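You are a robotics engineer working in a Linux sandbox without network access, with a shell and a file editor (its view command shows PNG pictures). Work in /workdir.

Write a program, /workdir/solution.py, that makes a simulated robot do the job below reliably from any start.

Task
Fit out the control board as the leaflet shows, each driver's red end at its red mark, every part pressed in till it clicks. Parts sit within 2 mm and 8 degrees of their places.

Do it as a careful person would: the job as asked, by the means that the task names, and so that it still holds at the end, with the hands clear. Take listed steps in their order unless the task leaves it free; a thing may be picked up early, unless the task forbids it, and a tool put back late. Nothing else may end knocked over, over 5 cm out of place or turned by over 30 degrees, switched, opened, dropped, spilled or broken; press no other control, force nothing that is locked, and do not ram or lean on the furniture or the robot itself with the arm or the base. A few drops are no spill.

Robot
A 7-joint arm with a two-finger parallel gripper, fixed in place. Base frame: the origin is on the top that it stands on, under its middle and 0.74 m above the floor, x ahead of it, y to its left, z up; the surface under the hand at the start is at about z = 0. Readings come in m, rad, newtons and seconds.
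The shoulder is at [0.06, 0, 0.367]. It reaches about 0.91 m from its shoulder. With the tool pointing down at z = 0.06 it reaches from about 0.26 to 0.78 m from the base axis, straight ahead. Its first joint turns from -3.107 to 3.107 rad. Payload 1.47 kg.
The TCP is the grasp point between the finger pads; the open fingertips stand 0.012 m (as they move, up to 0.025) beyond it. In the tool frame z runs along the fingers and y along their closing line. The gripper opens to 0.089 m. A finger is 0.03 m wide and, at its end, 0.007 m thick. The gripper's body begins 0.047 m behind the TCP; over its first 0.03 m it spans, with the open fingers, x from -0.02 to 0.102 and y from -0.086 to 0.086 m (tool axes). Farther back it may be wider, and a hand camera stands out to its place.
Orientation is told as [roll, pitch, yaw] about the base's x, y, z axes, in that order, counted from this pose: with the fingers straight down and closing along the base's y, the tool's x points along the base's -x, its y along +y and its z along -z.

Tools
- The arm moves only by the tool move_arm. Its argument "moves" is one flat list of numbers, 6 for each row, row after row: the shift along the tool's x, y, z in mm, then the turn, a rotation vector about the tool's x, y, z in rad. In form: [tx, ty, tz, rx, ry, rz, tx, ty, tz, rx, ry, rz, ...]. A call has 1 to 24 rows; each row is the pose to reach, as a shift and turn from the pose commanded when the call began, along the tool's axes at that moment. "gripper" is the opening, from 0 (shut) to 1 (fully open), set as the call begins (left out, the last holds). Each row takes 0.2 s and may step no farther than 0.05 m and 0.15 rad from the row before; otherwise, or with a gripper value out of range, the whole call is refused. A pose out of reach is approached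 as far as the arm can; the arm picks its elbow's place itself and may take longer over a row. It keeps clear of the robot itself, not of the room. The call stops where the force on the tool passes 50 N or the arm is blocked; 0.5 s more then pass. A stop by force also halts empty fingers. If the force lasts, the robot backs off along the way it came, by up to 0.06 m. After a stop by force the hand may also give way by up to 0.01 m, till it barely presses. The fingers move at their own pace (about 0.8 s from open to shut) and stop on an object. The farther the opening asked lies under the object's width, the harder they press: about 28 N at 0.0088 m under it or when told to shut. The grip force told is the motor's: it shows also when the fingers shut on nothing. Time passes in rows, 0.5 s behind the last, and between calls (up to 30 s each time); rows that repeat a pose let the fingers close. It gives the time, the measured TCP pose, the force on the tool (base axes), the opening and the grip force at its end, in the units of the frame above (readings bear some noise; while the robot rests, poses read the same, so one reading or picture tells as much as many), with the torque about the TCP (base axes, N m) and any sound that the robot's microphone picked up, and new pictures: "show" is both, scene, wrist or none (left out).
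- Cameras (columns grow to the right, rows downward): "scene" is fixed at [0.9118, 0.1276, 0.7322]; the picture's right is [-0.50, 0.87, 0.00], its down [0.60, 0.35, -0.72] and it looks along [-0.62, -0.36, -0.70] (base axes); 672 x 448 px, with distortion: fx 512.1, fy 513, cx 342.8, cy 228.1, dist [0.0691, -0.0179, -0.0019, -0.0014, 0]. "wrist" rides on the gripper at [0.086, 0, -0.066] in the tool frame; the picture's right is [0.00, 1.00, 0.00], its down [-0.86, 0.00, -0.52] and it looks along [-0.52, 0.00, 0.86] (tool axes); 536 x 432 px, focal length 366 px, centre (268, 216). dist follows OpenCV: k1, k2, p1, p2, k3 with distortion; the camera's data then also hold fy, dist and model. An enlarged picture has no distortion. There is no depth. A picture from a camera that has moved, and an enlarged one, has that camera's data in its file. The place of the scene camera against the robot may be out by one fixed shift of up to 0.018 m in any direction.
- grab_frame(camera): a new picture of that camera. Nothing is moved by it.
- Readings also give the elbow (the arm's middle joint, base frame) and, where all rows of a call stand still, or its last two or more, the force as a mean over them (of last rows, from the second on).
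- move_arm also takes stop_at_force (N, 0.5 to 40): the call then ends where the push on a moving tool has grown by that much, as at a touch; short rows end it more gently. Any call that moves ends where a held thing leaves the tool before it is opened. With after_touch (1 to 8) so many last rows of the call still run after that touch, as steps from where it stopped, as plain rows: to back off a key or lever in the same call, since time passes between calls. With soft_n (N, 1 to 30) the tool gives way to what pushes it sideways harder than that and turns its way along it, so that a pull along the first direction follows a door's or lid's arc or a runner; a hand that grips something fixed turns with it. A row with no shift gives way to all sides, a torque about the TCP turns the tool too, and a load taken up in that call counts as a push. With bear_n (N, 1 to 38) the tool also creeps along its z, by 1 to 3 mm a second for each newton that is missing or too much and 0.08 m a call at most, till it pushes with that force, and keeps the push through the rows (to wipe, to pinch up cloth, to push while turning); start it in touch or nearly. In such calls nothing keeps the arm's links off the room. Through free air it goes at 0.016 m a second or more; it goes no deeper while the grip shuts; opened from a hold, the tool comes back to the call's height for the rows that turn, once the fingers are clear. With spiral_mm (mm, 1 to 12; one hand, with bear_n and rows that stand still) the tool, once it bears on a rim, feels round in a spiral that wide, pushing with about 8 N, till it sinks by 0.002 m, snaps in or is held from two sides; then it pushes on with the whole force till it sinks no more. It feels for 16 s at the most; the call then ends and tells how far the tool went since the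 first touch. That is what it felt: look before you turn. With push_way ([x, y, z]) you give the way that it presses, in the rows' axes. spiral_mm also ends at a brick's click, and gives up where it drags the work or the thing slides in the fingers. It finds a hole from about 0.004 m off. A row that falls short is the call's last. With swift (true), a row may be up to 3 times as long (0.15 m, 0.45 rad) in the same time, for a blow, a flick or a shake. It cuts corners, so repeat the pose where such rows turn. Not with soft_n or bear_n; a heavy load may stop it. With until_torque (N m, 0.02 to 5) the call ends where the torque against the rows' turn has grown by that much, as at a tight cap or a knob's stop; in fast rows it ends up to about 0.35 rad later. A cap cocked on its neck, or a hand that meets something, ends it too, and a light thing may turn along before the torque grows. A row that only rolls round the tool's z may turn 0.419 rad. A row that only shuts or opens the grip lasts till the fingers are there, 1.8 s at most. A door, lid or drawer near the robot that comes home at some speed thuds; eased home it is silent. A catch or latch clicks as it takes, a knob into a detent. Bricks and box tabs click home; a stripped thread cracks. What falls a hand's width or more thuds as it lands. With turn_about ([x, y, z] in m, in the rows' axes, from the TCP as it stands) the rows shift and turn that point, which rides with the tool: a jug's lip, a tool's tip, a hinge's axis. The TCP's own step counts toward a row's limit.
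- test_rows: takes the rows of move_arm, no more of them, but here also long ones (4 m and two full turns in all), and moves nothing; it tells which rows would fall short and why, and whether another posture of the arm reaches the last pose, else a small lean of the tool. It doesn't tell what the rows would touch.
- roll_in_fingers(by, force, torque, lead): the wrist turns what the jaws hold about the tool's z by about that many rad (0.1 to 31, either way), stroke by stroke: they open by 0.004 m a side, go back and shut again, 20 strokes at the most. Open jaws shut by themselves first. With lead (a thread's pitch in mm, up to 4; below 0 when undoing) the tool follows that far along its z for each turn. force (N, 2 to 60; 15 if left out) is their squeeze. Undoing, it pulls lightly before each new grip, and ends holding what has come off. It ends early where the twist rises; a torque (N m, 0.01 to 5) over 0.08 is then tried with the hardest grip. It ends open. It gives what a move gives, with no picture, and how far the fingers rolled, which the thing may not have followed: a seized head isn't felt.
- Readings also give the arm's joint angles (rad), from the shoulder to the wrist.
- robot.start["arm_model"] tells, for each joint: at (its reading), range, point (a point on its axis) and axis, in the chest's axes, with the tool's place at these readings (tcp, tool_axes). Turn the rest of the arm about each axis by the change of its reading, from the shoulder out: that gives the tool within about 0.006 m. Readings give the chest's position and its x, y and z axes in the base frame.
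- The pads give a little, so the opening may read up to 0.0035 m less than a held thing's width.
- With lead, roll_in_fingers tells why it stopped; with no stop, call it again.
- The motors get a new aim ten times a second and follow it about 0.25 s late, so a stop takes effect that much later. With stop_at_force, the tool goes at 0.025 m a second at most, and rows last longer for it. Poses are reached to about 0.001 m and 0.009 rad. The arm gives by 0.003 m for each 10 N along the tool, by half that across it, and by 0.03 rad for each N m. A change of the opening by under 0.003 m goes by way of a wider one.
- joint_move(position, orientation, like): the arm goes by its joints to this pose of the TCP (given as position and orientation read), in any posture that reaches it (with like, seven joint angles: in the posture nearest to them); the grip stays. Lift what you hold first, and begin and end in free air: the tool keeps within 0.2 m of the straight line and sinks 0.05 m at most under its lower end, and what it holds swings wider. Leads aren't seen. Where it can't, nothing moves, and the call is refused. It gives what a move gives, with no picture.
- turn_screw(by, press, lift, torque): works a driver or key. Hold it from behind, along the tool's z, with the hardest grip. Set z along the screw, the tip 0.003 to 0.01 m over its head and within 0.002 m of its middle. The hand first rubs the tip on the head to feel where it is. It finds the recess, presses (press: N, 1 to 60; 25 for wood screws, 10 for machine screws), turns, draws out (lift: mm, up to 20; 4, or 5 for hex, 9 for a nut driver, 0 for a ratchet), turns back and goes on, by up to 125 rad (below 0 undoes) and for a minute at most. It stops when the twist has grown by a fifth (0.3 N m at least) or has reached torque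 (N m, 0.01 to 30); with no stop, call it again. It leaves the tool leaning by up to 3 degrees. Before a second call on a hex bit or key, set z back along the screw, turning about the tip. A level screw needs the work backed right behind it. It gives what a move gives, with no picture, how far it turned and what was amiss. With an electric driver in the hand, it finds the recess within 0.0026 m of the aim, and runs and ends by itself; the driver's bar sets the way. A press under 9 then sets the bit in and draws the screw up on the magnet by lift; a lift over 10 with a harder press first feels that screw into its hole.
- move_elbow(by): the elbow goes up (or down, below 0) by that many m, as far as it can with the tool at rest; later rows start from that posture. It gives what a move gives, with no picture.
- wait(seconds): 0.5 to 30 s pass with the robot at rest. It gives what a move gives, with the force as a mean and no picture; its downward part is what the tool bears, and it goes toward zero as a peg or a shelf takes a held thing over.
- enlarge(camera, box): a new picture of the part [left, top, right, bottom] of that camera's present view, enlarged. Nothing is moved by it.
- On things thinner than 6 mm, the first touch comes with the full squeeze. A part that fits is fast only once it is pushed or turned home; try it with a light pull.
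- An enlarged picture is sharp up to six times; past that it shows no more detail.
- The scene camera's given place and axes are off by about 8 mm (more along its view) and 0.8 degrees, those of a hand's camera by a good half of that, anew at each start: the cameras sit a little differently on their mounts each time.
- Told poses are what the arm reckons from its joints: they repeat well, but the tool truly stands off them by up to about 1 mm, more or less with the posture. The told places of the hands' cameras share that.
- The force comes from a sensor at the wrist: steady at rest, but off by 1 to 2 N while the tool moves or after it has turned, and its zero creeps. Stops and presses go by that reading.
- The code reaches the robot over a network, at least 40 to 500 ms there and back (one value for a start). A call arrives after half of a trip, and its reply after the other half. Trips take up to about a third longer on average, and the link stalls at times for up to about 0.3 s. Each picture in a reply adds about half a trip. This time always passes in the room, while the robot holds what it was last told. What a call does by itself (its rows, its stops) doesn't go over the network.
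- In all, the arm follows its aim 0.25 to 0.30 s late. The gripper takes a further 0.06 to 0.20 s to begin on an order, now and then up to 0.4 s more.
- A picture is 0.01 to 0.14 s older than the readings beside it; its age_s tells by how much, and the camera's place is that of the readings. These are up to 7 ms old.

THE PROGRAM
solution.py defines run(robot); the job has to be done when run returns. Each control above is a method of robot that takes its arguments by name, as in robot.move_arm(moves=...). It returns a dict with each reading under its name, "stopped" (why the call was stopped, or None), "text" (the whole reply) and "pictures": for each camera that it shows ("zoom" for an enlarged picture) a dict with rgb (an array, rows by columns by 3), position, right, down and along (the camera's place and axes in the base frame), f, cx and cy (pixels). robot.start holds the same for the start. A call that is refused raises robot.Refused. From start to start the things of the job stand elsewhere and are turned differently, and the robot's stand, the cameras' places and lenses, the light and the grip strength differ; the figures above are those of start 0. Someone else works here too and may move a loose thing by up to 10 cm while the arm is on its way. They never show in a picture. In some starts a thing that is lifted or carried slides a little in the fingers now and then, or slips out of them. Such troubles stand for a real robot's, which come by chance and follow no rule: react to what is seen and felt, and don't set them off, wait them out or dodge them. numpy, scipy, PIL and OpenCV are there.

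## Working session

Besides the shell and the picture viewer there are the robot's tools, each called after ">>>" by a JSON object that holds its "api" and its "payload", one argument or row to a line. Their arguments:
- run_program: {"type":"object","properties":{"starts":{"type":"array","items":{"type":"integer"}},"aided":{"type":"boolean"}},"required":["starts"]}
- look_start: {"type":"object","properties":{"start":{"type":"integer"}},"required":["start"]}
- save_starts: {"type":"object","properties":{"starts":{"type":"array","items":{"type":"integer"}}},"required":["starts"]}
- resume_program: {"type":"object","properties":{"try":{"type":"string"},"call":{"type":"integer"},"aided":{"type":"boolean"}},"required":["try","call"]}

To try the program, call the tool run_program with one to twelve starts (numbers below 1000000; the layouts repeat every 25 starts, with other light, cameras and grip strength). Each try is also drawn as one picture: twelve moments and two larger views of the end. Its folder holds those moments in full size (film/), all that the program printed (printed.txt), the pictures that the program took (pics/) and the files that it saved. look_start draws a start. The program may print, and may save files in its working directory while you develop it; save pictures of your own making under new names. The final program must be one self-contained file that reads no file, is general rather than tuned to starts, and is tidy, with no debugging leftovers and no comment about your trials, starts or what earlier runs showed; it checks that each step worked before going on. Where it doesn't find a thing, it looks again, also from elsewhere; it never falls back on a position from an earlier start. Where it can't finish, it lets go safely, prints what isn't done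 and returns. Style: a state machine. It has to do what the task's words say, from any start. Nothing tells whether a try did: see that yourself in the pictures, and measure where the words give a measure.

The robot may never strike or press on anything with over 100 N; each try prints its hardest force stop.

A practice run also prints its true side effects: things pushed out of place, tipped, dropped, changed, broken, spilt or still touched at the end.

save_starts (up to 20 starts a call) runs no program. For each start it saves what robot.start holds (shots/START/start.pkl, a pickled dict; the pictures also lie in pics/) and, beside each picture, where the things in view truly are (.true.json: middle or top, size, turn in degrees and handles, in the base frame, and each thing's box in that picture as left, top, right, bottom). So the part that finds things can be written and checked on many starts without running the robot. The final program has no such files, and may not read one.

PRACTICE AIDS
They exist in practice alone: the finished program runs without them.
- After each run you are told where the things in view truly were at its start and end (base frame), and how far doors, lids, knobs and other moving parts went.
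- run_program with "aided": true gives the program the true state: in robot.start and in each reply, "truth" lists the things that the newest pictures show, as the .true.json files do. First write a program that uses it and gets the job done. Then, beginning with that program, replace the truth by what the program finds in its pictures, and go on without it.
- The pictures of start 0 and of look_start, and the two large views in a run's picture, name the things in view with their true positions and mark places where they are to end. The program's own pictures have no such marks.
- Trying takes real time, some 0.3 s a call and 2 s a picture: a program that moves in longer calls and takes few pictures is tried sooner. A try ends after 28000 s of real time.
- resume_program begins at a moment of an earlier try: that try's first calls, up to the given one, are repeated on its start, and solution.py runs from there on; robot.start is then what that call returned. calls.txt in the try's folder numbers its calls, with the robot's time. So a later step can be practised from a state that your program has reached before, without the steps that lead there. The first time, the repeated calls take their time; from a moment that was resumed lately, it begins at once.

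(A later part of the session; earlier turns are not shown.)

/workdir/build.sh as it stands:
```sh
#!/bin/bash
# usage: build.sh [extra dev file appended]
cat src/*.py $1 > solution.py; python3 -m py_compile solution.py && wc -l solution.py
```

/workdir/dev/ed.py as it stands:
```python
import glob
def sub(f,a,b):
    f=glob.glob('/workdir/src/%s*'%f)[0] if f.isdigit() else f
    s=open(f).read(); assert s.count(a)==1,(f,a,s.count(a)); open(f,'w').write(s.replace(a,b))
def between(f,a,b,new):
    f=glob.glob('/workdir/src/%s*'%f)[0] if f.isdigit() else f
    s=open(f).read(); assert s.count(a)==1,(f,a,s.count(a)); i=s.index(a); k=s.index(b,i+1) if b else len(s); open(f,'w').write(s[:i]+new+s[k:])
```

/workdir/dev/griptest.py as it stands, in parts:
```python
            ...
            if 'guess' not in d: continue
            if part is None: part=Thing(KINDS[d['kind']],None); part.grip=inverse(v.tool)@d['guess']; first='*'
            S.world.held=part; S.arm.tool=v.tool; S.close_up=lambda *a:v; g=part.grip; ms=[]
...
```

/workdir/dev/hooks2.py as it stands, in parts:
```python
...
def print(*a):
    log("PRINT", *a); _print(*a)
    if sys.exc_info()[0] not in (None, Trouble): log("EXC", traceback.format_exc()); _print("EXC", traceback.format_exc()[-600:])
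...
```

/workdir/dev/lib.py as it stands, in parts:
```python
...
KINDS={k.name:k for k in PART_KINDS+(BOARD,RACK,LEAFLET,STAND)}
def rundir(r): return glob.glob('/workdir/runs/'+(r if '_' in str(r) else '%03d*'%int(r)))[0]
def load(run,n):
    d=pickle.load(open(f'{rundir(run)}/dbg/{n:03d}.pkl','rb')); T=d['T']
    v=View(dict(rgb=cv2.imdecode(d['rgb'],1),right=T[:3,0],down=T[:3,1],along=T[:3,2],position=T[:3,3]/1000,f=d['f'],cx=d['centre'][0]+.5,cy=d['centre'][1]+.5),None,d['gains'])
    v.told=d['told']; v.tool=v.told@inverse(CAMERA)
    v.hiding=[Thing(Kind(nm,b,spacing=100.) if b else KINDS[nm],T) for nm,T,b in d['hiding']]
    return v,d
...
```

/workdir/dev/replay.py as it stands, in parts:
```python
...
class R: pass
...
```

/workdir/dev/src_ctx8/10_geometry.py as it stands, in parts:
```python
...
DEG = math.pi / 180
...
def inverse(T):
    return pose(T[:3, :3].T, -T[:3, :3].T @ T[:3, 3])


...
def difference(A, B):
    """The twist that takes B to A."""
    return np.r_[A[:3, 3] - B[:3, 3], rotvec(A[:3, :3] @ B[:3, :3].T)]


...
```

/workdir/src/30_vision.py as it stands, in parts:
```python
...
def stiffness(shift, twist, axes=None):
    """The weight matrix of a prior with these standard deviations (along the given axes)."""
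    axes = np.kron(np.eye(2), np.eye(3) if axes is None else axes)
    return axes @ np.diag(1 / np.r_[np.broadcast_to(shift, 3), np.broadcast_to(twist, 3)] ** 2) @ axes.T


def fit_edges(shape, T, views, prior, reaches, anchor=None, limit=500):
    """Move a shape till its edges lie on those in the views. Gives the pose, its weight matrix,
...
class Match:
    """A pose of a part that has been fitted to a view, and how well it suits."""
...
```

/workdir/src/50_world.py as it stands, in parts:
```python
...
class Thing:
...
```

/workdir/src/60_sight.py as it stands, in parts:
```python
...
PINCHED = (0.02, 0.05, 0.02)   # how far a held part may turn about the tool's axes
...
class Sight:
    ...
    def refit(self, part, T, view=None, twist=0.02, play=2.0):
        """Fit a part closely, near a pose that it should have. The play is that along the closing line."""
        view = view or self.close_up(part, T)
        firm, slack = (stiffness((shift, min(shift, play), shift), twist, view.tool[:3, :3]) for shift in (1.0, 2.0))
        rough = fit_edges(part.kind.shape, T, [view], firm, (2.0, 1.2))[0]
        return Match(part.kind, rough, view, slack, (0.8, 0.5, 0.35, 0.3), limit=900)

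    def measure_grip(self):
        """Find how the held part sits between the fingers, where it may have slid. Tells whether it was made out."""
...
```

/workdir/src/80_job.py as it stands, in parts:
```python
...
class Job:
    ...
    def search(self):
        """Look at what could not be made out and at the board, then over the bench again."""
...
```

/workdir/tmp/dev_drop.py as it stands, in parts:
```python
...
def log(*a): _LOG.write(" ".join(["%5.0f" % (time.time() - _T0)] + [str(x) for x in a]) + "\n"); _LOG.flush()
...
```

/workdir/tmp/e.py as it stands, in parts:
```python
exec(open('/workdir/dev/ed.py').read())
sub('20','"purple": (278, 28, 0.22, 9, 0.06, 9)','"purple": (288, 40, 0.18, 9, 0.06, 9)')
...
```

View /workdir/tmp/a.png

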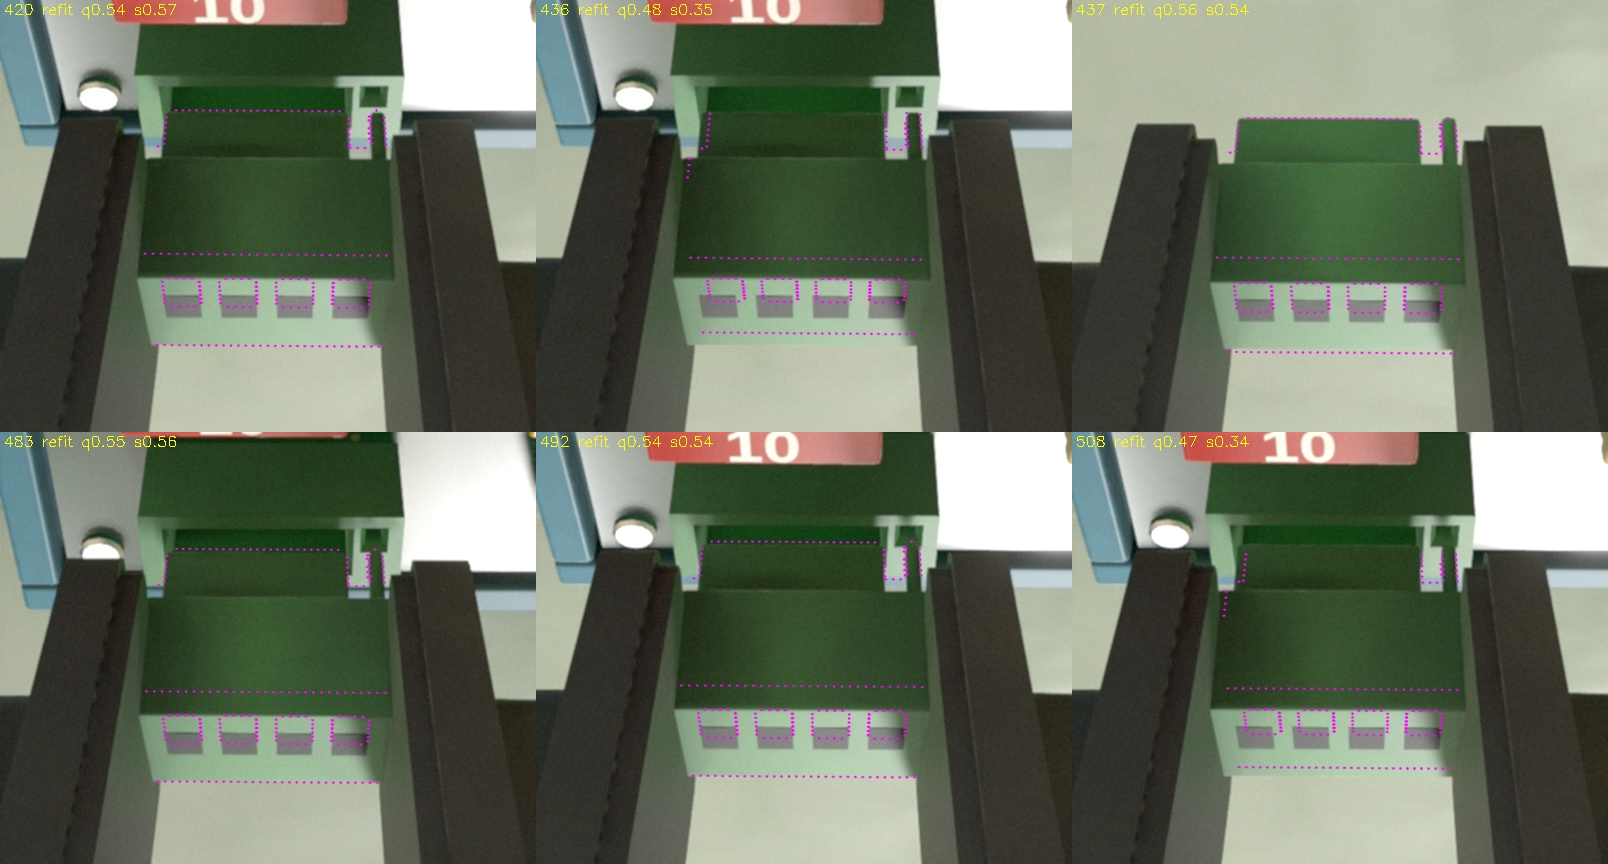

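```bash
cd /workdir; export OMP_NUM_THREADS=1 OPENBLAS_NUM_THREADS=1; cat dev/replay.py dev/lib.py; cat > tmp/g.py <<'EOF'
exec(open('/workdir/dev/replay.py').read())
run='026_start37'
for n in (420,437,446,466,483,492):
    v,d=load(run,n)
    S=Sight.__new__(Sight); S.world=R(); S.arm=R()
    part=Thing(KINDS[d['kind']],None); part.grip=inverse(v.tool)@d['guess']; part.play=1.0
    S.world.held=part; S.arm.tool=v.tool; S.close_up=lambda *a:v; g=part.grip; ms=[]
    S.refit=lambda *a,**k:(ms.append(Sight.refit(S,*a,**k)),ms[-1])[1]
    ok=S.measure_grip()
    print(n,'start',g[:3,3].round(2),'tilt %.1f'%(math.atan2(g[0,2],g[2,2])/DEG),ok)
    for m in ms:
        G=inverse(v.tool)@m.T
        print('    ',G[:3,3].round(2),'tilt %.1f'%(math.atan2(G[0,2],G[2,2])/DEG),'s %.2f found %.0f q %.2f'%(m.support,m.found,m.quality),'*' if np.allclose(G,part.grip) else '')
EOF
python3 tmp/g.py | head -80
```

```text
exec(open('/workdir/dev/lib.py').read())
class R: pass
def sl(T): return math.acos(np.clip(-T[2,2],-1,1))/DEG
def world_of(run,n):
    s=int(rundir(run).split('start')[1])%25
    r=R(); r.start=pickle.load(open(f'/workdir/shots/{s}/start.pkl','rb')); w=World(Arm(r)); w.unknown=LOW
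    d=pickle.load(open(f'{rundir(run)}/dbg/{n:03d}.pkl','rb'))
    for k,T in d['things']:
        if k=='board': w.board=Thing(BOARD,T)
        elif k=='leaflet': w.leaflet=Thing(LEAFLET,T)
        elif k=='rack': w.racks.append(Thing(RACK,T))
        elif k=='stray': w.strays.append(Thing(Kind('stray',[box('none',20,20,(0,25))],spacing=100.),T))
        elif k!='stand':
            so=[so for so in SOCKETS if so.kind.name==k and any(np.abs(S-T).max()<1e-3 for S in w.seats(so))]
            if so: w.seated[so[0]]=Thing(KINDS[k],T)
            else: w.loose.append(Thing(KINDS[k],T))
    return w
SO={s.name:s for s in SOCKETS}; fi=lambda x:int(np.isfinite(x).sum())
import glob,pickle,time,sys,os,json
for _f in sorted(glob.glob('/workdir/src/*.py')): exec(compile(open(_f).read(),_f,'exec'))
np.set_printoptions(precision=2,suppress=True,linewidth=170)
KINDS={k.name:k for k in PART_KINDS+(BOARD,RACK,LEAFLET,STAND)}
def rundir(r): return glob.glob('/workdir/runs/'+(r if '_' in str(r) else '%03d*'%int(r)))[0]
def load(run,n):
    d=pickle.load(open(f'{rundir(run)}/dbg/{n:03d}.pkl','rb')); T=d['T']
    v=View(dict(rgb=cv2.imdecode(d['rgb'],1),right=T[:3,0],down=T[:3,1],along=T[:3,2],position=T[:3,3]/1000,f=d['f'],cx=d['centre'][0]+.5,cy=d['centre'][1]+.5),None,d['gains'])
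    v.told=d['told']; v.tool=v.told@inverse(CAMERA)
    v.hiding=[Thing(Kind(nm,b,spacing=100.) if b else KINDS[nm],T) for nm,T,b in d['hiding']]
    return v,d
def draw(view,items,k=1,C=0,text=''):
    im=np.ascontiguousarray((255*np.clip(view.rgb*(view.gains/255),0,1)**.75).astype('u1'))
    if k!=1: im=cv2.resize(im,None,fx=k,fy=k,interpolation=cv2.INTER_CUBIC)
    for shape,T in items:
        e=Edges(shape,T,view,5000)
        for p in (view.project(apply(T,e.points))+.5)*k-.5: cv2.circle(im,tuple(int(round(v*16)) for v in p),10,(255,0,255),-1,cv2.LINE_AA,4)
    out=np.zeros((432*k,536*k,3),'u1'); im=im[:432*k,:536*k]; out[:im.shape[0],:im.shape[1]]=im
    if C: out=out[(216-C//2)*k:(216+C//2)*k,(268-C//2)*k:(268+C//2)*k].copy()
    cv2.putText(out,text,(3,14),0,0.5,(255,255,0),1); return out
def sheet(ims,cols,name='tmp/a.png',sc=1):
    ims=list(ims)
    while len(ims)%cols: ims.append(0*ims[0])
    im=np.vstack([np.hstack(ims[i:i+cols]) for i in range(0,len(ims),cols)])[:,:,::-1]
    cv2.imwrite(name,im if sc==1 else cv2.resize(im,None,fx=sc,fy=sc,interpolation=cv2.INTER_AREA))
def fitdims(build,P0,views,Ts,reaches=(1,.7,.5,.35,.25,.25),sig=1.0,zsig=1.5,spacing=0.7,priors=None):
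    """fit named dims of a boxes() builder to views, each with own pose"""
    keys=list(P0); p0=np.array([P0[k] for k in keys],float); p=p0.copy(); Ts=list(Ts); T0=list(Ts); n=len(p)
    mk=lambda p:build(type('o',(),dict(zip(keys,p))))
    for reach in reaches:
        sh=Shape(mk(p),spacing); H=np.eye(n)/sig**2; g=(p-p0)/sig**2; keep=[]
        dlo=[];dhi=[];db=[]
        for i in range(n):
            q=p.copy(); q[i]+=1e-3; B=mk(q); dlo.append((np.array([b[1] for b in B])-sh.lo)/1e-3); dhi.append((np.array([b[2] for b in B])-sh.hi)/1e-3); db.append((np.array([b[3] for b in B])-sh.bevel)/1e-3)
        dlo,dhi,db=map(np.array,(dlo,dhi,db))
        for k,v in enumerate(views):
            pr=stiffness((2,2,zsig),0.05,v.T[:3,:3]) if priors is None else priors[k]
            Ts[k]=T=fit_edges(sh,Ts[k],[v],pr,(reach,),T0[k],2000)[0]
            e=Edges(sh,T,v,2000)
            if len(e.index)<6: continue
            e.search(T,reach); r,J=e.linearised(T); b=sh.edge_box[e.index]; s=sh.share[e.index]
            dP=dlo[:,b]*(1-s)+dhi[:,b]*s+e.rounding*db[:,b,None]
            Jd=np.einsum('pnk,nk->np',dP,J[:,:3]@T[:3,:3]); w=0.1*e.weight/(max(e.reach/4,.5)**2+r**2)
            A=(J.T*w)@J+pr; Bm=(J.T*w)@Jd; gp=(J.T*w)@r+pr@difference(T,T0[k])
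            H+=(Jd.T*w)@Jd-Bm.T@np.linalg.solve(A,Bm); g+=(Jd.T*w)@r-Bm.T@np.linalg.solve(A,gp)
        p=p-np.linalg.solve(H,g)
    print({k:(round(float(a),2),round(float(s),2)) for k,a,s in zip(keys,p,np.sqrt(np.diag(np.linalg.inv(H))))})
    return Shape(mk(p),spacing),Ts
def unpack(d):
    T=d['T']
    v=View(dict(rgb=cv2.imdecode(d['rgb'],1),right=T[:3,0],down=T[:3,1],along=T[:3,2],position=T[:3,3]/1000,f=d['f'],cx=d['centre'][0]+.5,cy=d['centre'][1]+.5),None,d['gains'])
    v.told=d['told']; v.tool=v.told@inverse(CAMERA)
    v.hiding=[Thing(Kind(nm,b,spacing=100.) if b else KINDS[nm],T) for nm,T,b in d['hiding']]
    return v
def fitshared(build,P0,groups,reaches=(1.5,1,.7,.5,.35,.25,.25),sig=1.0,vs=0.2,spacing=0.7):
    """groups: [T, views]; shared pose per group, small shift per view"""
    keys=list(P0); p0=np.array([P0[k] for k in keys],float); p=p0.copy(); n=len(p); mk=lambda p:build(type('o',(),dict(zip(keys,p))))
    Ts=[g[0] for g in groups]; S=[np.zeros((len(g[1]),3)) for g in groups]; N=n+6*len(groups)+3*sum(len(s) for s in S)
    for reach in reaches:
      for it in range(2):
        sh=Shape(mk(p),spacing); H=np.eye(N)*1e-3; g=np.zeros(N); H[:n,:n]=np.eye(n)/sig**2; g[:n]=(p-p0)/sig**2; dlo=[];dhi=[];db=[]
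        for i in range(n):
            q=p.copy(); q[i]+=1e-3; B=mk(q); dlo.append((np.array([b[1] for b in B])-sh.lo)/1e-3); dhi.append((np.array([b[2] for b in B])-sh.hi)/1e-3); db.append((np.array([b[3] for b in B])-sh.bevel)/1e-3)
        dlo,dhi,db=map(np.array,(dlo,dhi,db)); o=n+6*len(groups); idx=[]
        for k,(_,views) in enumerate(groups):
            for j,v in enumerate(views):
                H[o:o+3,o:o+3]+=np.eye(3)/vs**2; g[o:o+3]+=S[k][j]/vs**2; T=shifted(Ts[k],S[k][j]); e=Edges(sh,T,v,2000); idx.append((k,j,o)); o+=3
                if len(e.index)<6: continue
                e.search(T,reach); r,J=e.linearised(T); b=sh.edge_box[e.index]; s=sh.share[e.index]
                Jd=np.einsum('pnk,nk->np',dlo[:,b]*(1-s)+dhi[:,b]*s+e.rounding*db[:,b,None],J[:,:3]@T[:3,:3]); w=0.1*e.weight/(max(e.reach/4,.5)**2+r**2)
                A=np.c_[Jd,J,J[:,:3]]; ix=np.r_[:n,n+6*k:n+6*k+6,o-3:o]; H[np.ix_(ix,ix)]+=(A.T*w)@A; g[ix]+=(A.T*w)@r
        d=-np.linalg.solve(H,g); p=p+d[:n]; Ts=[nudged(T,d[n+6*k:n+6*k+6]) for k,T in enumerate(Ts)]
        for k,j,o in idx: S[k][j]+=d[o:o+3]
    print({k:(round(float(a),2),round(float(s),2)) for k,a,s in zip(keys,p,np.sqrt(np.diag(np.linalg.inv(H))))}); print('view shifts rms',np.concatenate(S).std(0),'lowest',[round(apply(T,sh.corners.reshape(-1,3))[:,2].min(),2) for T in Ts])
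    return Shape(mk(p),spacing),Ts,S
def partgroups(name):
    return [[T,[unpack(v) for v in vs]] for f in sorted(glob.glob('/workdir/runs/018*/parts.pkl')) for k,T,vs in pickle.load(open(f,'rb')) if k==name]
420 start [ 1.38  0.1  28.51] tilt -165.3 True
     [ 1.96  0.11 28.59] tilt -171.5 s 0.57 found 85 q 0.54 *
     [ 2.35  0.06 30.18] tilt -162.2 s 0.35 found 53 q 0.53 
     [ 2.93  0.04 30.4 ] tilt -158.1 s 0.54 found 85 q 0.63 
     [ 4.82  0.16 28.24] tilt -160.8 s 0.44 found 67 q 0.57 
     [ 2.84  0.1  27.94] tilt -171.0 s 0.54 found 80 q 0.53 
     [ 1.43  0.06 25.69] tilt -166.9 s 0.29 found 43 q 0.37 
     [ 1.    0.1  26.02] tilt -167.0 s 0.28 found 41 q 0.37 
     [-1.06  0.25 27.99] tilt -165.7 s 0.27 found 41 q 0.37 
     [ 1.31  0.15 29.17] tilt -171.5 s 0.58 found 87 q 0.54 
     [ 0.92  0.3  32.58] tilt -166.2 s 0.25 found 33 q 0.46 
     [ 5.9  -0.61 33.13] tilt -166.0 s 0.21 found 36 q 0.55 
     [ 6.84  0.15 27.59] tilt -165.0 s 0.32 found 48 q 0.51 
     [ 3.93  0.11 27.05] tilt -170.6 s 0.48 found 70 q 0.52 
     [ 0.28 -0.1  23.43] tilt -168.5 s 0.31 found 46 q 0.31 
     [-1.69 -0.11 25.41] tilt -166.4 s 0.28 found 43 q 0.31 
     [-3.65  0.47 27.39] tilt -164.3 s 0.27 found 41 q 0.31 
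     [-1.12  0.4  32.41] tilt -166.4 s 0.35 found 48 q 0.48 
437 start [ 1.96  0.11 28.59] tilt -171.5 True
     [ 2.19  0.11 28.08] tilt -172.9 s 0.54 found 80 q 0.56 
     [ 0.9   0.2  29.47] tilt -171.8 s 0.58 found 87 q 0.59 
     [ 3.25  0.08 30.75] tilt -171.5 s 0.24 found 35 q 0.41 
     [ 2.59  0.09 27.65] tilt -173.2 s 0.55 found 80 q 0.57 
     [ 2.69  0.09 27.54] tilt -173.3 s 0.54 found 80 q 0.57 
     [ 1.91  0.1  27.92] tilt -166.1 s 0.74 found 111 q 0.63 *
     [ 1.77  0.11 27.57] tilt -168.5 s 0.52 found 77 q 0.54 
     [ 0.94  0.19 29.43] tilt -171.8 s 0.58 found 87 q 0.59 
     [ 0.86  0.2  29.51] tilt -171.8 s 0.58 found 87 q 0.59 
446 start [ 1.91  0.1  27.92] tilt -166.1 True
     [ 2.1   0.11 28.18] tilt -172.8 s 0.54 found 80 q 0.56 
     [ 0.84  0.22 29.55] tilt -171.7 s 0.58 found 86 q 0.59 
     [ 2.52  0.06 29.62] tilt -164.3 s 0.33 found 51 q 0.48 
     [ 2.56  0.09 27.68] tilt -173.2 s 0.55 found 81 q 0.57 
     [ 1.97  0.09 27.85] tilt -166.1 s 0.73 found 109 q 0.62 
     [ 1.89  0.09 27.95] tilt -165.9 s 0.75 found 111 q 0.63 
     [ 1.22  0.1  25.53] tilt -168.6 s 0.33 found 48 q 0.38 
     [ 1.56  0.11 28.32] tilt -165.5 s 0.76 found 115 q 0.63 *
     [ 0.8   0.21 29.59] tilt -171.7 s 0.59 found 88 q 0.59 
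466 start [ 1.4   0.11 28.47] tilt -165.4 True
     [ 2.42  0.08 28.25] tilt -171.3 s 0.56 found 83 q 0.53 *
     [ 2.27  0.05 29.99] tilt -163.5 s 0.34 found 52 q 0.51 
     [ 3.76 -0.04 29.71] tilt -157.8 s 0.55 found 87 q 0.63 
     [ 3.28  0.02 29.4 ] tilt -161.9 s 0.35 found 54 q 0.52 
     [ 2.74  0.08 28.01] tilt -171.0 s 0.57 found 84 q 0.53 
     [ 1.4   0.06 25.81] tilt -166.4 s 0.30 found 45 q 0.37 
     [ 0.94  0.1  25.91] tilt -167.8 s 0.29 found 42 q 0.37 
     [-1.28  0.27 28.15] tilt -165.9 s 0.27 found 41 q 0.37 
     [ 1.42  0.15 29.06] tilt -171.6 s 0.58 found 85 q 0.54 
     [ 1.27  0.25 33.23] tilt -165.7 s 0.20 found 25 q 0.44 
     [ 6.3  -0.24 32.73] tilt -165.0 s 0.22 found 33 q 0.54 
     [ 5.7   0.5  27.65] tilt -163.0 s 0.37 found 55 q 0.53 
     [ 3.35  0.13 27.52] tilt -170.8 s 0.55 found 81 q 0.53 
     [ 0.35 -0.03 23.36] tilt -168.6 s 0.29 found 43 q 0.30 
     [-1.44 -0.15 25.15] tilt -166.7 s 0.29 found 44 q 0.31 
     [-3.72  0.48 27.45] tilt -164.2 s 0.28 found 43 q 0.31 
     [-1.41  0.41 32.24] tilt -168.5 s 0.35 found 48 q 0.47 
483 start [ 2.42  0.08 28.25] tilt -171.3 True
     [ 2.46  0.08 28.22] tilt -171.4 s 0.56 found 83 q 0.55 
     [ 3.42 -0.03 30.64] tilt -171.5 s 0.31 found 40 q 0.50 
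     [ 4.11 -0.07 30.04] tilt -171.4 s 0.30 found 39 q 0.50 
     [ 2.94  0.09 27.88] tilt -171.0 s 0.56 found 82 q 0.56 
     [ 2.94  0.09 27.86] tilt -171.1 s 0.56 found 82 q 0.56 
     [ 1.93  0.08 27.99] tilt -165.7 s 0.73 found 108 q 0.59 *
     [ 1.9   0.09 27.48] tilt -168.4 s 0.51 found 76 q 0.51 
     [ 1.84  0.12 28.7 ] tilt -171.7 s 0.59 found 87 q 0.56 
     [ 1.63  0.14 28.9 ] tilt -171.7 s 0.59 found 87 q 0.56 
492 start [ 1.93  0.08 27.99] tilt -165.7 False
     [ 2.5   0.1  28.17] tilt -171.3 s 0.54 found 80 q 0.54 
     [ 2.95  0.2  29.61] tilt -162.4 s 0.42 found 62 q 0.56 
     [ 3.83  0.15 28.62] tilt -163.5 s 0.41 found 61 q 0.56 
     [ 4.77  0.11 27.55] tilt -164.7 s 0.46 found 68 q 0.56 
     [ 3.65  0.13 27.3 ] tilt -170.6 s 0.53 found 77 q 0.54 
     [ 1.65  0.09 25.28] tilt -168.1 s 0.32 found 47 q 0.37 
     [ 1.36  0.09 25.49] tilt -168.3 s 0.32 found 47 q 0.37 
     [ 0.1   0.15 26.97] tilt -166.1 s 0.27 found 41 q 0.37 
     [ 1.49  0.17 29.02] tilt -171.5 s 0.58 found 85 q 0.55 
     [ 2.06  0.43 32.46] tilt -166.3 s 0.19 found 24 q 0.44 
     [ 5.83 -0.65 33.13] tilt -164.1 s 0.23 found 41 q 0.56 
     [ 6.77  0.08 27.64] tilt -164.9 s 0.21 found 31 q 0.47 
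     [ 6.26  0.03 25.88] tilt -166.4 s 0.43 found 63 q 0.54 
```

```bash
cd /workdir; export OMP_NUM_THREADS=1 OPENBLAS_NUM_THREADS=1; cp -r src dev/src_ctx9; cat > tmp/g2.py <<'EOF'
exec(open('/workdir/dev/replay.py').read())
import re
def firsts(run):
    out=[];prev=0
    for l in open(rundir(run)+'/log.txt'):
        m=re.search(r'#(\d+)',l)
        if m:
            n=int(m[1])
            if ' grip #' in l: out.append((prev+1,'g'))
            elif ' refit #' in l: out.append((n,'r'))
            prev=n
    return out
tot=0
for run in sys.argv[1:]:
    txt=[]
    for n,typ in firsts(run):
        v,d=load(run,n)
        if 'guess' not in d: continue
        kind=KINDS[d['kind']]; T=d['guess']; twist=PINCHED if typ=='g' else 0.02; play=0.3 if typ=='g' else 2
        firm, slack = (stiffness((shift, min(shift, play), shift), twist, v.tool[:3, :3]) for shift in (1.0, 2.0))
        rough = fit_edges(kind.shape, T, [v], firm, (2.0, 1.2))[0]
        a=Match(kind, rough, v, slack, (0.8, 0.5, 0.35, 0.3), limit=900); tot+=1
        if a.support>0.85: continue
        b=Match(kind, T, v, slack, (0.8, 0.5, 0.35, 0.3), limit=900)
        dd=difference(a.T,b.T)
        if b.found>a.found*1.03 and (np.linalg.norm(dd[:3])>0.4 or np.linalg.norm(dd[3:])>1.5*DEG):
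            txt.append(f"#{n}{typ} {kind.name} s%.2f>%.2f f%.0f>%.0f d%.1f/%.0f"%(a.support,b.support,a.found,b.found,np.linalg.norm(dd[:3]),np.linalg.norm(dd[3:])/DEG))
    print(run,tot,'; '.join(txt),flush=True)
EOF
(python3 tmp/g2.py 026_start25 026_start28 026_start30 026_start33 025_start26 025_start35 > tmp/o1.txt &) ; python3 tmp/g2.py 026_start36 026_start37 026_start45 025_start42 025_start43 025_start47 025_start48 > tmp/o2.txt; sleep 5; cat tmp/o1.txt tmp/o2.txt
```

```text
026_start25 122 
026_start28 225 
026_start30 359 
026_start33 477 
025_start26 579 
025_start35 705 
026_start36 105 #268r stick s0.83>0.93 f80>90 d1.1/1
026_start37 229 #282g wide plug s0.59>0.76 f87>116 d0.3/8; #308g wide plug s0.55>0.76 f81>114 d0.4/7; #317g wide plug s0.60>0.77 f89>115 d1.2/6; #328g wide plug s0.57>0.77 f85>115 d0.7/7; #354g wide plug s0.53>0.76 f78>114 d0.7/7; #363g wide plug s0.57>0.77 f84>115 d1.2/6; #374g wide plug s0.58>0.76 f86>113 d0.3/7; #400g wide plug s0.53>0.76 f79>114 d0.4/7; #409g wide plug s0.59>0.76 f87>115 d1.2/6; #420g wide plug s0.57>0.75 f85>112 d0.3/7; #446g wide plug s0.54>0.76 f80>114 d0.4/7; #455g wide plug s0.57>0.76 f84>115 d1.2/6; #466g wide plug s0.56>0.76 f83>114 d0.7/7; #492g wide plug s0.54>0.76 f79>114 d0.9/7; #535r relay s0.84>0.87 f118>122 d1.0/1
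026_start45 332 
025_start42 434 #311r stick s0.82>0.98 f81>95 d0.6/0
025_start43 573 #340g stick s0.77>0.83 f28>30 d0.7/0
025_start47 668 
025_start48 820 #415g stick s0.83>0.90 f26>27 d0.4/1; #417r stick s0.67>0.85 f88>93 d1.1/3
```

```bash
cd /workdir; export OMP_NUM_THREADS=1 OPENBLAS_NUM_THREADS=1; python3 - <<'EOF'
exec(open('/workdir/dev/ed.py').read())
sub('60','''        return Match(part.kind, rough, view, slack, (0.8, 0.5, 0.35, 0.3), limit=900)
''','''        matches = [Match(part.kind, start, view, slack, (0.8, 0.5, 0.35, 0.3), limit=900) for start in (rough, T)]
        return max(matches, key=lambda m: m.found)   # in glare the rough fit may stray from a pose that was right
''')
EOF
sed -i "s/part.grip=inverse(v.tool)@d\['guess'\]; first='\*'/part.grip=inverse(v.tool)@d['guess']; part.play=1.0; first='*'/" dev/griptest.py
(python3 dev/griptest.py 026_start25 026_start30 025_start43 > tmp/o1.txt &) ; python3 dev/griptest.py 026_start37 026_start45 025_start48; sleep 10; cat tmp/o1.txt
```

```text
026_start37 66 
026_start45 60 
025_start48 100 #46 axis driver 0.45>0.87 2:0.2,-0.0,3.4/0
026_start25 76 #309 relay 0.95>0.95 0:-0.2,0.0,2.3/-2
026_start30 78 #39* axis driver 0.89>0.89 0:-0.0,1.1,0.1/-2; #154* yellow fuse 0.48>0.94 7:-3.1,0.0,-0.6/-0; #187 yellow fuse 0.56>0.56 0:0.5,-0.0,-0.8/-3; #204 yellow fuse 0.45>0.53 BAD; #333* wide plug 0.75>0.75 0:-1.7,0.2,0.2/-0
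025_start43 66 
```

```bash
cd /workdir; n=$(grep -n "BAD" runs/026_start30/log.txt | head -1 | cut -d: -f1); sed -n "$((n-32)),$((n+3))p" runs/026_start30/log.txt | grep -v boardfit | cut -c1-170
```

```text
  562 == BRING 20 A t641
  563   grip #163 q 0.68 s 0.84  change [-0.04 -0.00 0.02 | 0.1 0.0 -0.1] w 5.1 
  565    swing False [-1.29  0.44  0.    1.84  0.08  1.12  0.25] got [-2.2   0.36  0.32  2.78 -0.23 -0.77 -0.15] F [-0.2 -0.1 -0.4]
  570   grip #164 q 0.54 s 0.95  change [-0.00 -0.00 0.07 | -0.1 -0.2 -0.3] w 5.1 
  573   #165 board here [0.25 -0.25 -0.00 | 0.1 -0.2 -0.0]
  574    LAG [0.34 0.93 -0.00 | 0.0 0.2 0.2]
  574 == ALIGN 20 A t655
  575   #166 board here [0.14 -0.10 -0.09 | 0.1 -0.2 -0.1]
  576   grip #175 q 0.59 s 0.82  change [-0.06 0.00 0.06 | -0.2 -0.0 0.3] w 5.1 OFF [0.19 0.29 9.43 | -0.3 -0.1 -0.3]
  576 == PRESS 20 A t655
  578    PRESS 4 at [-0.15 0.38 5.76 | -0.3 0.0 -0.3] w 5.1
  579    PRESS 7 at [-0.15 0.48 5.46 | -0.3 0.0 -0.3] w 5.1
  581    PRESS 11 at [-0.09 1.20 3.97 | -0.2 0.3 -0.2] w 5.1
  585    PRESS 15 at [0.98 0.47 -0.47 | -0.6 0.2 -0.1] w 5.1
  585 == FEEL 20 A t668
  585   grip #184 q 0.45 s 0.77  change [-0.61 0.00 -0.15 | 0.4 1.3 0.6] w 5.1 OFF [1.81 0.33 -0.31 | -0.4 -1.1 -0.9]
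  587   #185 board here [0.21 -0.47 -0.09 | 0.1 -0.1 -0.1]
  588    ! t672 [ 213.9 -467.2   48.5] F [ 0.9 -3.8 -6.1] heard: snap
  589    ! t673 [ 214.8 -468.2   55.8] F [0. 0. 0.] heard: pop
  589    LAG [0.38 0.36 0.00 | 0.5 -0.2 0.2]
  589 == ALIGN 20 A t673
  590   #186 board here [0.21 -0.29 -0.34 | 0.1 -0.2 -0.0]
  592   grip #203 q 0.45 s 0.46  change [0.47 -0.00 -0.81 | -0.5 -3.1 -0.4] w 5.1 OFF [1.47 -0.26 9.04 | -0.6 3.2 0.6]
  593    LAG [0.44 1.09 0.00 | 0.1 -0.2 0.1]
  594   grip #220 q 0.55 s 0.54 BAD change [0.00 0.00 0.00 | 0.0 0.0 0.0] w 5.1 OFF [0.52 0.18 8.40 | 0.1 0.4 0.1]
  594 == LAY_DOWN 20 A t676
  606    ! t700 [ -20.3 -474.5   41. ] F [0.1 0.3 1. ] stopped in row 3: force
  608 == LOOK_FOR_IT 20 A t704
```

```bash
cd /workdir; ./build.sh "dev/hooks.py dev/hooks2.py"; python3 -c "import ast;ast.parse(open('solution.py').read())" && echo ok; df -h /workdir | tail -1; du -sh runs
```

```text
2475 solution.py
ok
/dev/vda        252G   14G   69G  17% /
12G	runs
```

>>> {"api": "run_program", "payload": {
  "starts": [27,29,31,32,34,38,39,40]
}}

```text
start 27: the program ran to its end; ended at 958 s after 618 calls; force stops 0; side effects: none; picture: runs/027_start27/film.png
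truly, at the start (base frame, m): axis driver middle [0.284, -0.049, 0.012], turned -29.0 degrees; extruder driver middle [0.215, -0.222, 0.012], turned 120.0 degrees; axis driver middle [0.276, -0.152, 0.012], turned 129.0 degrees; extruder driver middle [0.299, 0.118, 0.012], turned -145.0 degrees; axis driver middle [0.253, 0.045, 0.012], turned -65.0 degrees; firmware stick middle [0.414, -0.03, 0.027], turned -27.0 degrees; narrow terminal plug middle [0.754, -0.289, 0.01], turned 160.0 degrees; wide terminal plug middle [0.426, -0.438, 0.008], turned -107.0 degrees; narrow terminal plug middle [0.538, -0.095, 0.01], turned -95.0 degrees; blade fuse middle [0.498, -0.304, 0.002], turned -111.0 degrees; bed relay middle [0.348, -0.283, 0.012], turned 125.0 degrees; blade fuse middle [0.495, -0.265, 0.009], turned 50.0 degrees; control board leaflet middle [0.678, -0.011, 0.133], turned -46.0 degrees; module rack middle [0.368, -0.006, 0.008], turned -27.0 degrees; hand wheel middle [0.184, 0.262, 0.016], turned -5.0 degrees; module rack middle [0.216, -0.032, 0.008], turned -45.0 degrees
truly, at the end (base frame, m): axis driver middle [0.416, -0.137, 0.025], turned -45.0 degrees; extruder driver middle [0.457, -0.178, 0.025], turned -45.0 degrees; axis driver middle [0.395, -0.117, 0.025], turned -45.0 degrees; extruder driver middle [0.477, -0.199, 0.025], turned -45.0 degrees; axis driver middle [0.436, -0.158, 0.025], turned -45.0 degrees; firmware stick middle [0.451, -0.225, 0.036], turned 135.0 degrees; narrow terminal plug middle [0.403, -0.215, 0.024], turned -44.0 degrees; wide terminal plug middle [0.352, -0.164, 0.024], turned -45.0 degrees; narrow terminal plug middle [0.38, -0.191, 0.024], turned -45.0 degrees; blade fuse middle [0.396, -0.164,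 0.024], turned -45.0 degrees; bed relay middle [0.431, -0.24, 0.025], turned -45.0 degrees; blade fuse middle [0.372, -0.14, 0.025], turned -45.0 degrees; module rack middle [0.445, -0.406, 0.008], turned -11.0 degrees; module rack middle [0.633, -0.294, 0.008], turned -45.0 degrees; control board leaflet middle [0.678, -0.011, 0.133], turned -46.0 degrees; module rack middle [0.368, -0.006, 0.008], turned -27.0 degrees
All parts are fitted.

start 29: the program ran to its end; ended at 1033 s after 626 calls; force stops 0; side effects: none; picture: runs/027_start29/film.png
truly, at the start (base frame, m): axis driver middle [0.419, 0.396, 0.012], turned -138.0 degrees; extruder driver middle [0.517, 0.32, 0.012], turned 6.0 degrees; axis driver middle [0.406, 0.259, 0.012], turned 106.0 degrees; extruder driver middle [0.74, 0.345, 0.012], turned -170.0 degrees; axis driver middle [0.459, 0.269, 0.012], turned -72.0 degrees; firmware stick middle [0.567, 0.156, 0.027], turned -147.0 degrees; wide terminal plug middle [0.314, 0.047, 0.008], turned 94.0 degrees; narrow terminal plug middle [0.497, 0.042, 0.01], turned -177.0 degrees; blade fuse middle [0.31, 0.112, 0.002], turned 177.0 degrees; bed relay middle [0.285, -0.255, 0.012], turned -100.0 degrees; blade fuse middle [0.38, -0.212, 0.002], turned -89.0 degrees; module rack middle [0.569, 0.315, 0.008], turned -135.0 degrees
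truly, at the end (base frame, m): axis driver middle [0.443, 0.094, 0.025], turned -135.0 degrees; extruder driver middle [0.423, 0.074, 0.025], turned -135.0 degrees; axis driver middle [0.464, 0.115, 0.025], turned -135.0 degrees; extruder driver middle [0.402, 0.053, 0.025], turned -135.0 degrees; axis driver middle [0.484, 0.135, 0.025], turned -135.0 degrees; firmware stick middle [0.376, 0.079, 0.036], turned 45.0 degrees; narrow terminal plug middle [0.386, 0.127, 0.024], turned -135.0 degrees; wide terminal plug middle [0.437, 0.178, 0.024], turned -135.0 degrees; narrow terminal plug middle [0.41, 0.15, 0.024], turned -135.0 degrees; blade fuse middle [0.437, 0.135, 0.024], turned 45.0 degrees; bed relay middle [0.361, 0.099, 0.025], turned -135.0 degrees; blade fuse middle [0.461, 0.159, 0.024], turned -135.0 degrees; control board leaflet middle [0.647, -0.031, 0.133], turned -128.0 degrees; module rack middle [0.223, -0.032, 0.008], turned -135.0 degrees; module rack middle [0.308, -0.102, 0.008], turned -135.0 degrees; module rack middle [0.61, 0.185, 0.008], turned -147.0 degrees
Trouble: the arm did not get through (the held thing left the tool; the commanded pose is now the measured one).
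Trouble: the arm did not get through (the held thing left the tool; the commanded pose is now the measured one).
All parts are fitted.

start 31: the program ran to its end; ended at 867 s after 590 calls; force stops 0; side effects: none; picture: runs/027_start31/film.png
truly, at the start (base frame, m): axis driver middle [0.491, 0.323, 0.012], turned 137.0 degrees; extruder driver middle [0.547, 0.227, 0.012], turned -14.0 degrees; axis driver middle [0.491, 0.134, 0.012], turned 106.0 degrees; extruder driver middle [0.72, 0.175, 0.012], turned 33.0 degrees; axis driver middle [0.528, 0.097, 0.012], turned 46.0 degrees; firmware stick middle [0.565, 0.149, 0.027], turned -136.0 degrees; narrow terminal plug middle [0.255, 0.08, 0.007], turned -29.0 degrees; wide terminal plug middle [0.187, -0.156, 0.01], turned -156.0 degrees; narrow terminal plug middle [0.398, -0.052, 0.01], turned -44.0 degrees; blade fuse middle [0.257, -0.325, 0.002], turned -144.0 degrees; bed relay middle [0.137, -0.28, 0.012], turned 68.0 degrees; blade fuse middle [0.175, 0.096, 0.002], turned -142.0 degrees; module rack middle [0.498, 0.244, 0.008], turned -135.0 degrees
truly, at the end (base frame, m): axis driver middle [0.373, 0.023, 0.025], turned -135.0 degrees; extruder driver middle [0.352, 0.003, 0.025], turned -135.0 degrees; axis driver middle [0.414, 0.065, 0.025], turned -135.0 degrees; extruder driver middle [0.332, -0.018, 0.025], turned -135.0 degrees; axis driver middle [0.393, 0.044, 0.025], turned -135.0 degrees; firmware stick middle [0.306, 0.009, 0.036], turned -134.0 degrees; narrow terminal plug middle [0.339, 0.08, 0.024], turned -135.0 degrees; wide terminal plug middle [0.367, 0.107, 0.024], turned -135.0 degrees; narrow terminal plug middle [0.316, 0.056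, 0.024], turned -135.0 degrees; blade fuse middle [0.367, 0.064, 0.024], turned 45.0 degrees; bed relay middle [0.29, 0.028, 0.025], turned -135.0 degrees; blade fuse middle [0.39, 0.088, 0.024], turned 45.0 degrees; control board leaflet middle [0.534, -0.183, 0.133], turned -130.0 degrees; module rack middle [0.237, -0.173, 0.008], turned -135.0 degrees
All parts are fitted.

start 32: the program ran to its end; ended at 883 s after 552 calls; force stops 0; side effects: none; picture: runs/027_start32/film.png
truly, at the start (base frame, m): axis driver middle [0.254, 0.616, 0.02], turned -93.0 degrees; extruder driver middle [0.061, 0.531, 0.012], turned -118.0 degrees; axis driver middle [0.067, 0.401, 0.012], turned -126.0 degrees; extruder driver middle [0.444, 0.602, 0.012], turned 179.0 degrees; axis driver middle [0.5, 0.589, 0.012], turned 130.0 degrees; firmware stick middle [0.34, 0.513, 0.027], turned -90.0 degrees; narrow terminal plug middle [0.193, 0.435, 0.01], turned -133.0 degrees; wide terminal plug middle [0.439, 0.319, 0.01], turned 147.0 degrees; narrow terminal plug middle [0.227, 0.198, 0.01], turned 133.0 degrees; blade fuse middle [0.419, 0.275, 0.002], turned -167.0 degrees; bed relay middle [0.123, 0.311, 0.012], turned -92.0 degrees; blade fuse middle [0.288, 0.11, 0.002], turned 87.0 degrees; control board leaflet middle [0.572, 0.333, 0.133], turned -91.0 degrees; module rack middle [0.34, 0.565, 0.008], turned -90.0 degrees; module rack middle [0.251, 0.564, 0.008], turned -93.0 degrees; module rack middle [0.34, 0.095, 0.008], turned -90.0 degrees
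truly, at the end (base frame, m): axis driver middle [0.297, 0.359, 0.025], turned -90.0 degrees; extruder driver middle [0.297, 0.301, 0.025], turned -90.0 degrees; axis driver middle [0.297, 0.388, 0.025], turned -90.0 degrees; extruder driver middle [0.297, 0.272, 0.025], turned -90.0 degrees; axis driver middle [0.297, 0.33, 0.025], turned -90.0 degrees; firmware stick middle [0.26, 0.272, 0.036], turned -90.0 degrees; narrow terminal plug middle [0.233, 0.346, 0.024], turned -90.0 degrees; wide terminal plug middle [0.234, 0.385, 0.024], turned -90.0 degrees; narrow terminal plug middle [0.234, 0.313, 0.024], turned -90.0 degrees; blade fuse middle [0.264, 0.355, 0.024], turned -90.0 degrees; bed relay middle [0.235, 0.275, 0.025], turned -90.0 degrees; blade fuse middle [0.264, 0.388, 0.025], turned -90.0 degrees; module rack middle [0.23, 0.085, 0.008], turned -90.0 degrees; module rack middle [0.34, 0.095, 0.008], turned -90.0 degrees; control board leaflet middle [0.572, 0.333, 0.133], turned -91.0 degrees
All parts are fitted.

start 34: the program ran to its end; ended at 814 s after 566 calls; force stops 0; side effects: none; picture: runs/027_start34/film.png
truly, at the start (base frame, m): axis driver middle [0.604, 0.372, 0.012], turned -149.0 degrees; extruder driver middle [0.512, 0.185, 0.012], turned 19.0 degrees; axis driver middle [0.435, 0.246, 0.01], turned -28.0 degrees; extruder driver middle [0.652, 0.266, 0.012], turned -162.0 degrees; axis driver middle [0.625, 0.14, 0.012], turned -157.0 degrees; firmware stick middle [0.642, 0.029, 0.027], turned -137.0 degrees; narrow terminal plug middle [0.364, -0.061, 0.008], turned -60.0 degrees; wide terminal plug middle [0.426, -0.098, 0.01], turned 116.0 degrees; blade fuse middle [0.534, 0.112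, 0.002], turned -3.0 degrees; bed relay middle [0.228, -0.283, 0.012], turned -55.0 degrees; blade fuse middle [0.42, -0.161, 0.002], turned -42.0 degrees; control board leaflet middle [0.649, -0.159, 0.133], turned -135.0 degrees; module rack middle [0.68, 0.065, 0.008], turned -137.0 degrees; module rack middle [0.308, -0.173, 0.008], turned -135.0 degrees; module rack middle [0.496, 0.315, 0.008], turned -103.0 degrees
truly, at the end (base frame, m): axis driver middle [0.443, 0.024, 0.025], turned -135.0 degrees; extruder driver middle [0.423, 0.003, 0.025], turned -135.0 degrees; axis driver middle [0.464, 0.044, 0.025], turned -135.0 degrees; extruder driver middle [0.402, -0.018, 0.025], turned -135.0 degrees; axis driver middle [0.484, 0.065, 0.025], turned -135.0 degrees; firmware stick middle [0.376, 0.009, 0.036], turned -135.0 degrees; narrow terminal plug middle [0.41, 0.08, 0.024], turned -135.0 degrees; wide terminal plug middle [0.437, 0.107, 0.024], turned -135.0 degrees; narrow terminal plug middle [0.386, 0.056, 0.024], turned -135.0 degrees; blade fuse middle [0.437, 0.064, 0.024], turned 45.0 degrees; bed relay middle [0.361, 0.028, 0.025], turned -135.0 degrees; blade fuse middle [0.461, 0.088, 0.024], turned -135.0 degrees; module rack middle [0.308, -0.173, 0.008], turned -135.0 degrees; module rack middle [0.223, -0.102, 0.008], turned -135.0 degrees; control board leaflet middle [0.649, -0.159, 0.133], turned -135.0 degrees
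All parts are fitted.

start 38: the program ran to its end; ended at 1002 s after 584 calls; force stops 0; side effects: none; picture: runs/027_start38/film.png
truly, at the start (base frame, m): extruder driver middle [0.288, -0.113, 0.02], turned 106.0 degrees; axis driver middle [0.394, -0.181, 0.012], turned 9.0 degrees; axis driver middle [0.459, 0.026, 0.02], turned -19.0 degrees; firmware stick middle [0.509, 0.009, 0.027], turned -19.0 degrees; narrow terminal plug middle [0.704, -0.488, 0.01], turned 175.0 degrees; wide terminal plug middle [0.752, -0.465, 0.01], turned -100.0 degrees; narrow terminal plug middle [0.631, -0.035, 0.01], turned 61.0 degrees; blade fuse middle [0.685, -0.148, 0.002], turned 59.0 degrees; bed relay middle [0.673, -0.107, 0.012], turned -131.0 degrees; blade fuse middle [0.808, -0.243, 0.002], turned 69.0 degrees; module rack middle [0.288, -0.113, 0.008], turned -74.0 degrees
truly, at the end (base frame, m): axis driver middle [0.542, -0.122, 0.025], turned -45.0 degrees; extruder driver middle [0.563, -0.143, 0.025], turned -45.0 degrees; axis driver middle [0.522, -0.102, 0.025], turned -45.0 degrees; extruder driver middle [0.583, -0.163, 0.025], turned -45.0 degrees; axis driver middle [0.501, -0.081, 0.025], turned -45.0 degrees; firmware stick middle [0.557, -0.19, 0.036], turned 136.0 degrees; narrow terminal plug middle [0.509, -0.179, 0.024], turned -45.0 degrees; wide terminal plug middle [0.459, -0.128, 0.024], turned -45.0 degrees; narrow terminal plug middle [0.486, -0.156, 0.024], turned -45.0 degrees; blade fuse middle [0.502, -0.129, 0.024], turned 135.0 degrees; bed relay middle [0.537, -0.205, 0.025], turned -45.0 degrees; blade fuse middle [0.478, -0.105, 0.024], turned -45.0 degrees; control board leaflet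 middle [0.75, 0.033, 0.133], turned -45.0 degrees; module rack middle [0.668, -0.343, 0.008], turned -45.0 degrees; module rack middle [0.459, 0.026, 0.008], turned -19.0 degrees; module rack middle [0.739, -0.258, 0.008], turned -45.0 degrees
All parts are fitted.

start 39: the program ran to its end; ended at 964 s after 627 calls; force stops 0; side effects: none; picture: runs/027_start39/film.png
truly, at the start (base frame, m): axis driver middle [0.198, 0.503, 0.012], turned 129.0 degrees; extruder driver middle [0.299, 0.349, 0.012], turned 164.0 degrees; axis driver middle [0.098, 0.324, 0.012], turned -173.0 degrees; extruder driver middle [0.382, 0.503, 0.012], turned -48.0 degrees; axis driver middle [0.295, 0.441, 0.012], turned 114.0 degrees; firmware stick middle [0.356, 0.259, 0.027], turned -93.0 degrees; narrow terminal plug middle [0.399, 0.191, 0.01], turned -61.0 degrees; narrow terminal plug middle [0.281, -0.162, 0.01], turned 82.0 degrees; blade fuse middle [0.406, -0.09, 0.002], turned -57.0 degrees; blade fuse middle [0.408, -0.041, 0.002], turned -177.0 degrees; module rack middle [0.23, 0.375, 0.008], turned -90.0 degrees; module rack middle [0.359, 0.311, 0.008], turned -93.0 degrees; output pulley middle [0.25, 0.565, 0.007], turned -90.0 degrees; control board leaflet middle [0.547, 0.244, 0.133], turned -94.0 degrees; output gear middle [0.225, 0.645, 0.016], turned -90.0 degrees; double gear middle [0.32, 0.625, 0.012], turned -90.0 degrees
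truly, at the end (base frame, m): axis driver middle [0.297, 0.13, 0.025], turned -90.0 degrees; extruder driver middle [0.297, 0.101, 0.025], turned -90.0 degrees; axis driver middle [0.297, 0.188, 0.025], turned -90.0 degrees; extruder driver middle [0.297, 0.072, 0.025], turned -90.0 degrees; axis driver middle [0.297, 0.159, 0.025], turned -90.0 degrees; firmware stick middle [0.26, 0.072, 0.036], turned -90.0 degrees; narrow terminal plug middle [0.234, 0.146, 0.024], turned -90.0 degrees; wide terminal plug middle [0.234, 0.185, 0.024], turned -90.0 degrees; narrow terminal plug middle [0.233, 0.113, 0.024], turned -90.0 degrees; blade fuse middle [0.264, 0.154, 0.024], turned -90.0 degrees; bed relay middle [0.235, 0.075, 0.025], turned -90.0 degrees; blade fuse middle [0.264, 0.189, 0.024], turned -90.0 degrees; control board leaflet middle [0.547, 0.244, 0.133], turned -94.0 degrees; module rack middle [0.359, 0.311, 0.008], turned -93.0 degrees; module rack middle [0.34, -0.105, 0.008], turned -90.0 degrees
Trouble: the arm did not get through (the held thing left the tool; the commanded pose is now the measured one).
All parts are fitted.

start 40: the program ran to its end; ended at 1463 s after 761 calls; force stops 0; side effects: none; picture: runs/027_start40/film.png
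truly, at the start (base frame, m): axis driver middle [0.36, 0.157, 0.012], turned -63.0 degrees; extruder driver middle [0.319, -0.104, 0.012], turned 59.0 degrees; axis driver middle [0.361, -0.03, 0.012], turned 60.0 degrees; extruder driver middle [0.248, 0.128, 0.012], turned 174.0 degrees; axis driver middle [0.378, 0.021, 0.012], turned 148.0 degrees; firmware stick middle [0.491, 0.026, 0.027], turned -50.0 degrees; narrow terminal plug middle [0.312, -0.248, 0.01], turned 57.0 degrees; wide terminal plug middle [0.568, -0.1, 0.008], turned -179.0 degrees; narrow terminal plug middle [0.48, -0.269, 0.008], turned -154.0 degrees; blade fuse middle [0.408, -0.245, 0.002], turned 80.0 degrees; bed relay middle [0.565, -0.143, 0.015], turned -129.0 degrees; blade fuse middle [0.726, -0.464, 0.002], turned 1.0 degrees; hand wheel middle [0.219, 0.297, 0.016], turned -5.0 degrees; module rack middle [0.458, 0.066, 0.008], turned -50.0 degrees; control board leaflet middle [0.678, 0.059, 0.133], turned -42.0 degrees; thumb nut middle [0.156, 0.346, 0.007], turned -45.0 degrees
truly, at the end (base frame, m): axis driver middle [0.472, -0.122, 0.025], turned -45.0 degrees; extruder driver middle [0.492, -0.143, 0.025], turned -45.0 degrees; axis driver middle [0.431, -0.081, 0.025], turned -45.0 degrees; extruder driver middle [0.513, -0.163, 0.025], turned -45.0 degrees; axis driver middle [0.451, -0.102, 0.025], turned -45.0 degrees; firmware stick middle [0.487, -0.19, 0.036], turned 135.0 degrees; narrow terminal plug middle [0.415, -0.156, 0.024], turned -45.0 degrees; wide terminal plug middle [0.388, -0.128, 0.024], turned -45.0 degrees; narrow terminal plug middle [0.439, -0.179, 0.024], turned -45.0 degrees; blade fuse middle [0.432, -0.129, 0.024], turned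 -45.0 degrees; bed relay middle [0.467, -0.205, 0.025], turned -45.0 degrees; blade fuse middle [0.408, -0.105, 0.024], turned -45.0 degrees; module rack middle [0.597, -0.343, 0.008], turned -45.0 degrees; module rack middle [0.668, -0.258, 0.008], turned -45.0 degrees; control board leaflet middle [0.678, 0.059, 0.133], turned -42.0 degrees
Trouble: the hand met something on its way.
Trouble: the hand met something on its way.
Trouble: the hand met something on its way.
Trouble: the hand met something on its way.
Trouble: the hand met something on its way.
Trouble: the hand met something on its way.
All parts are fitted.
```

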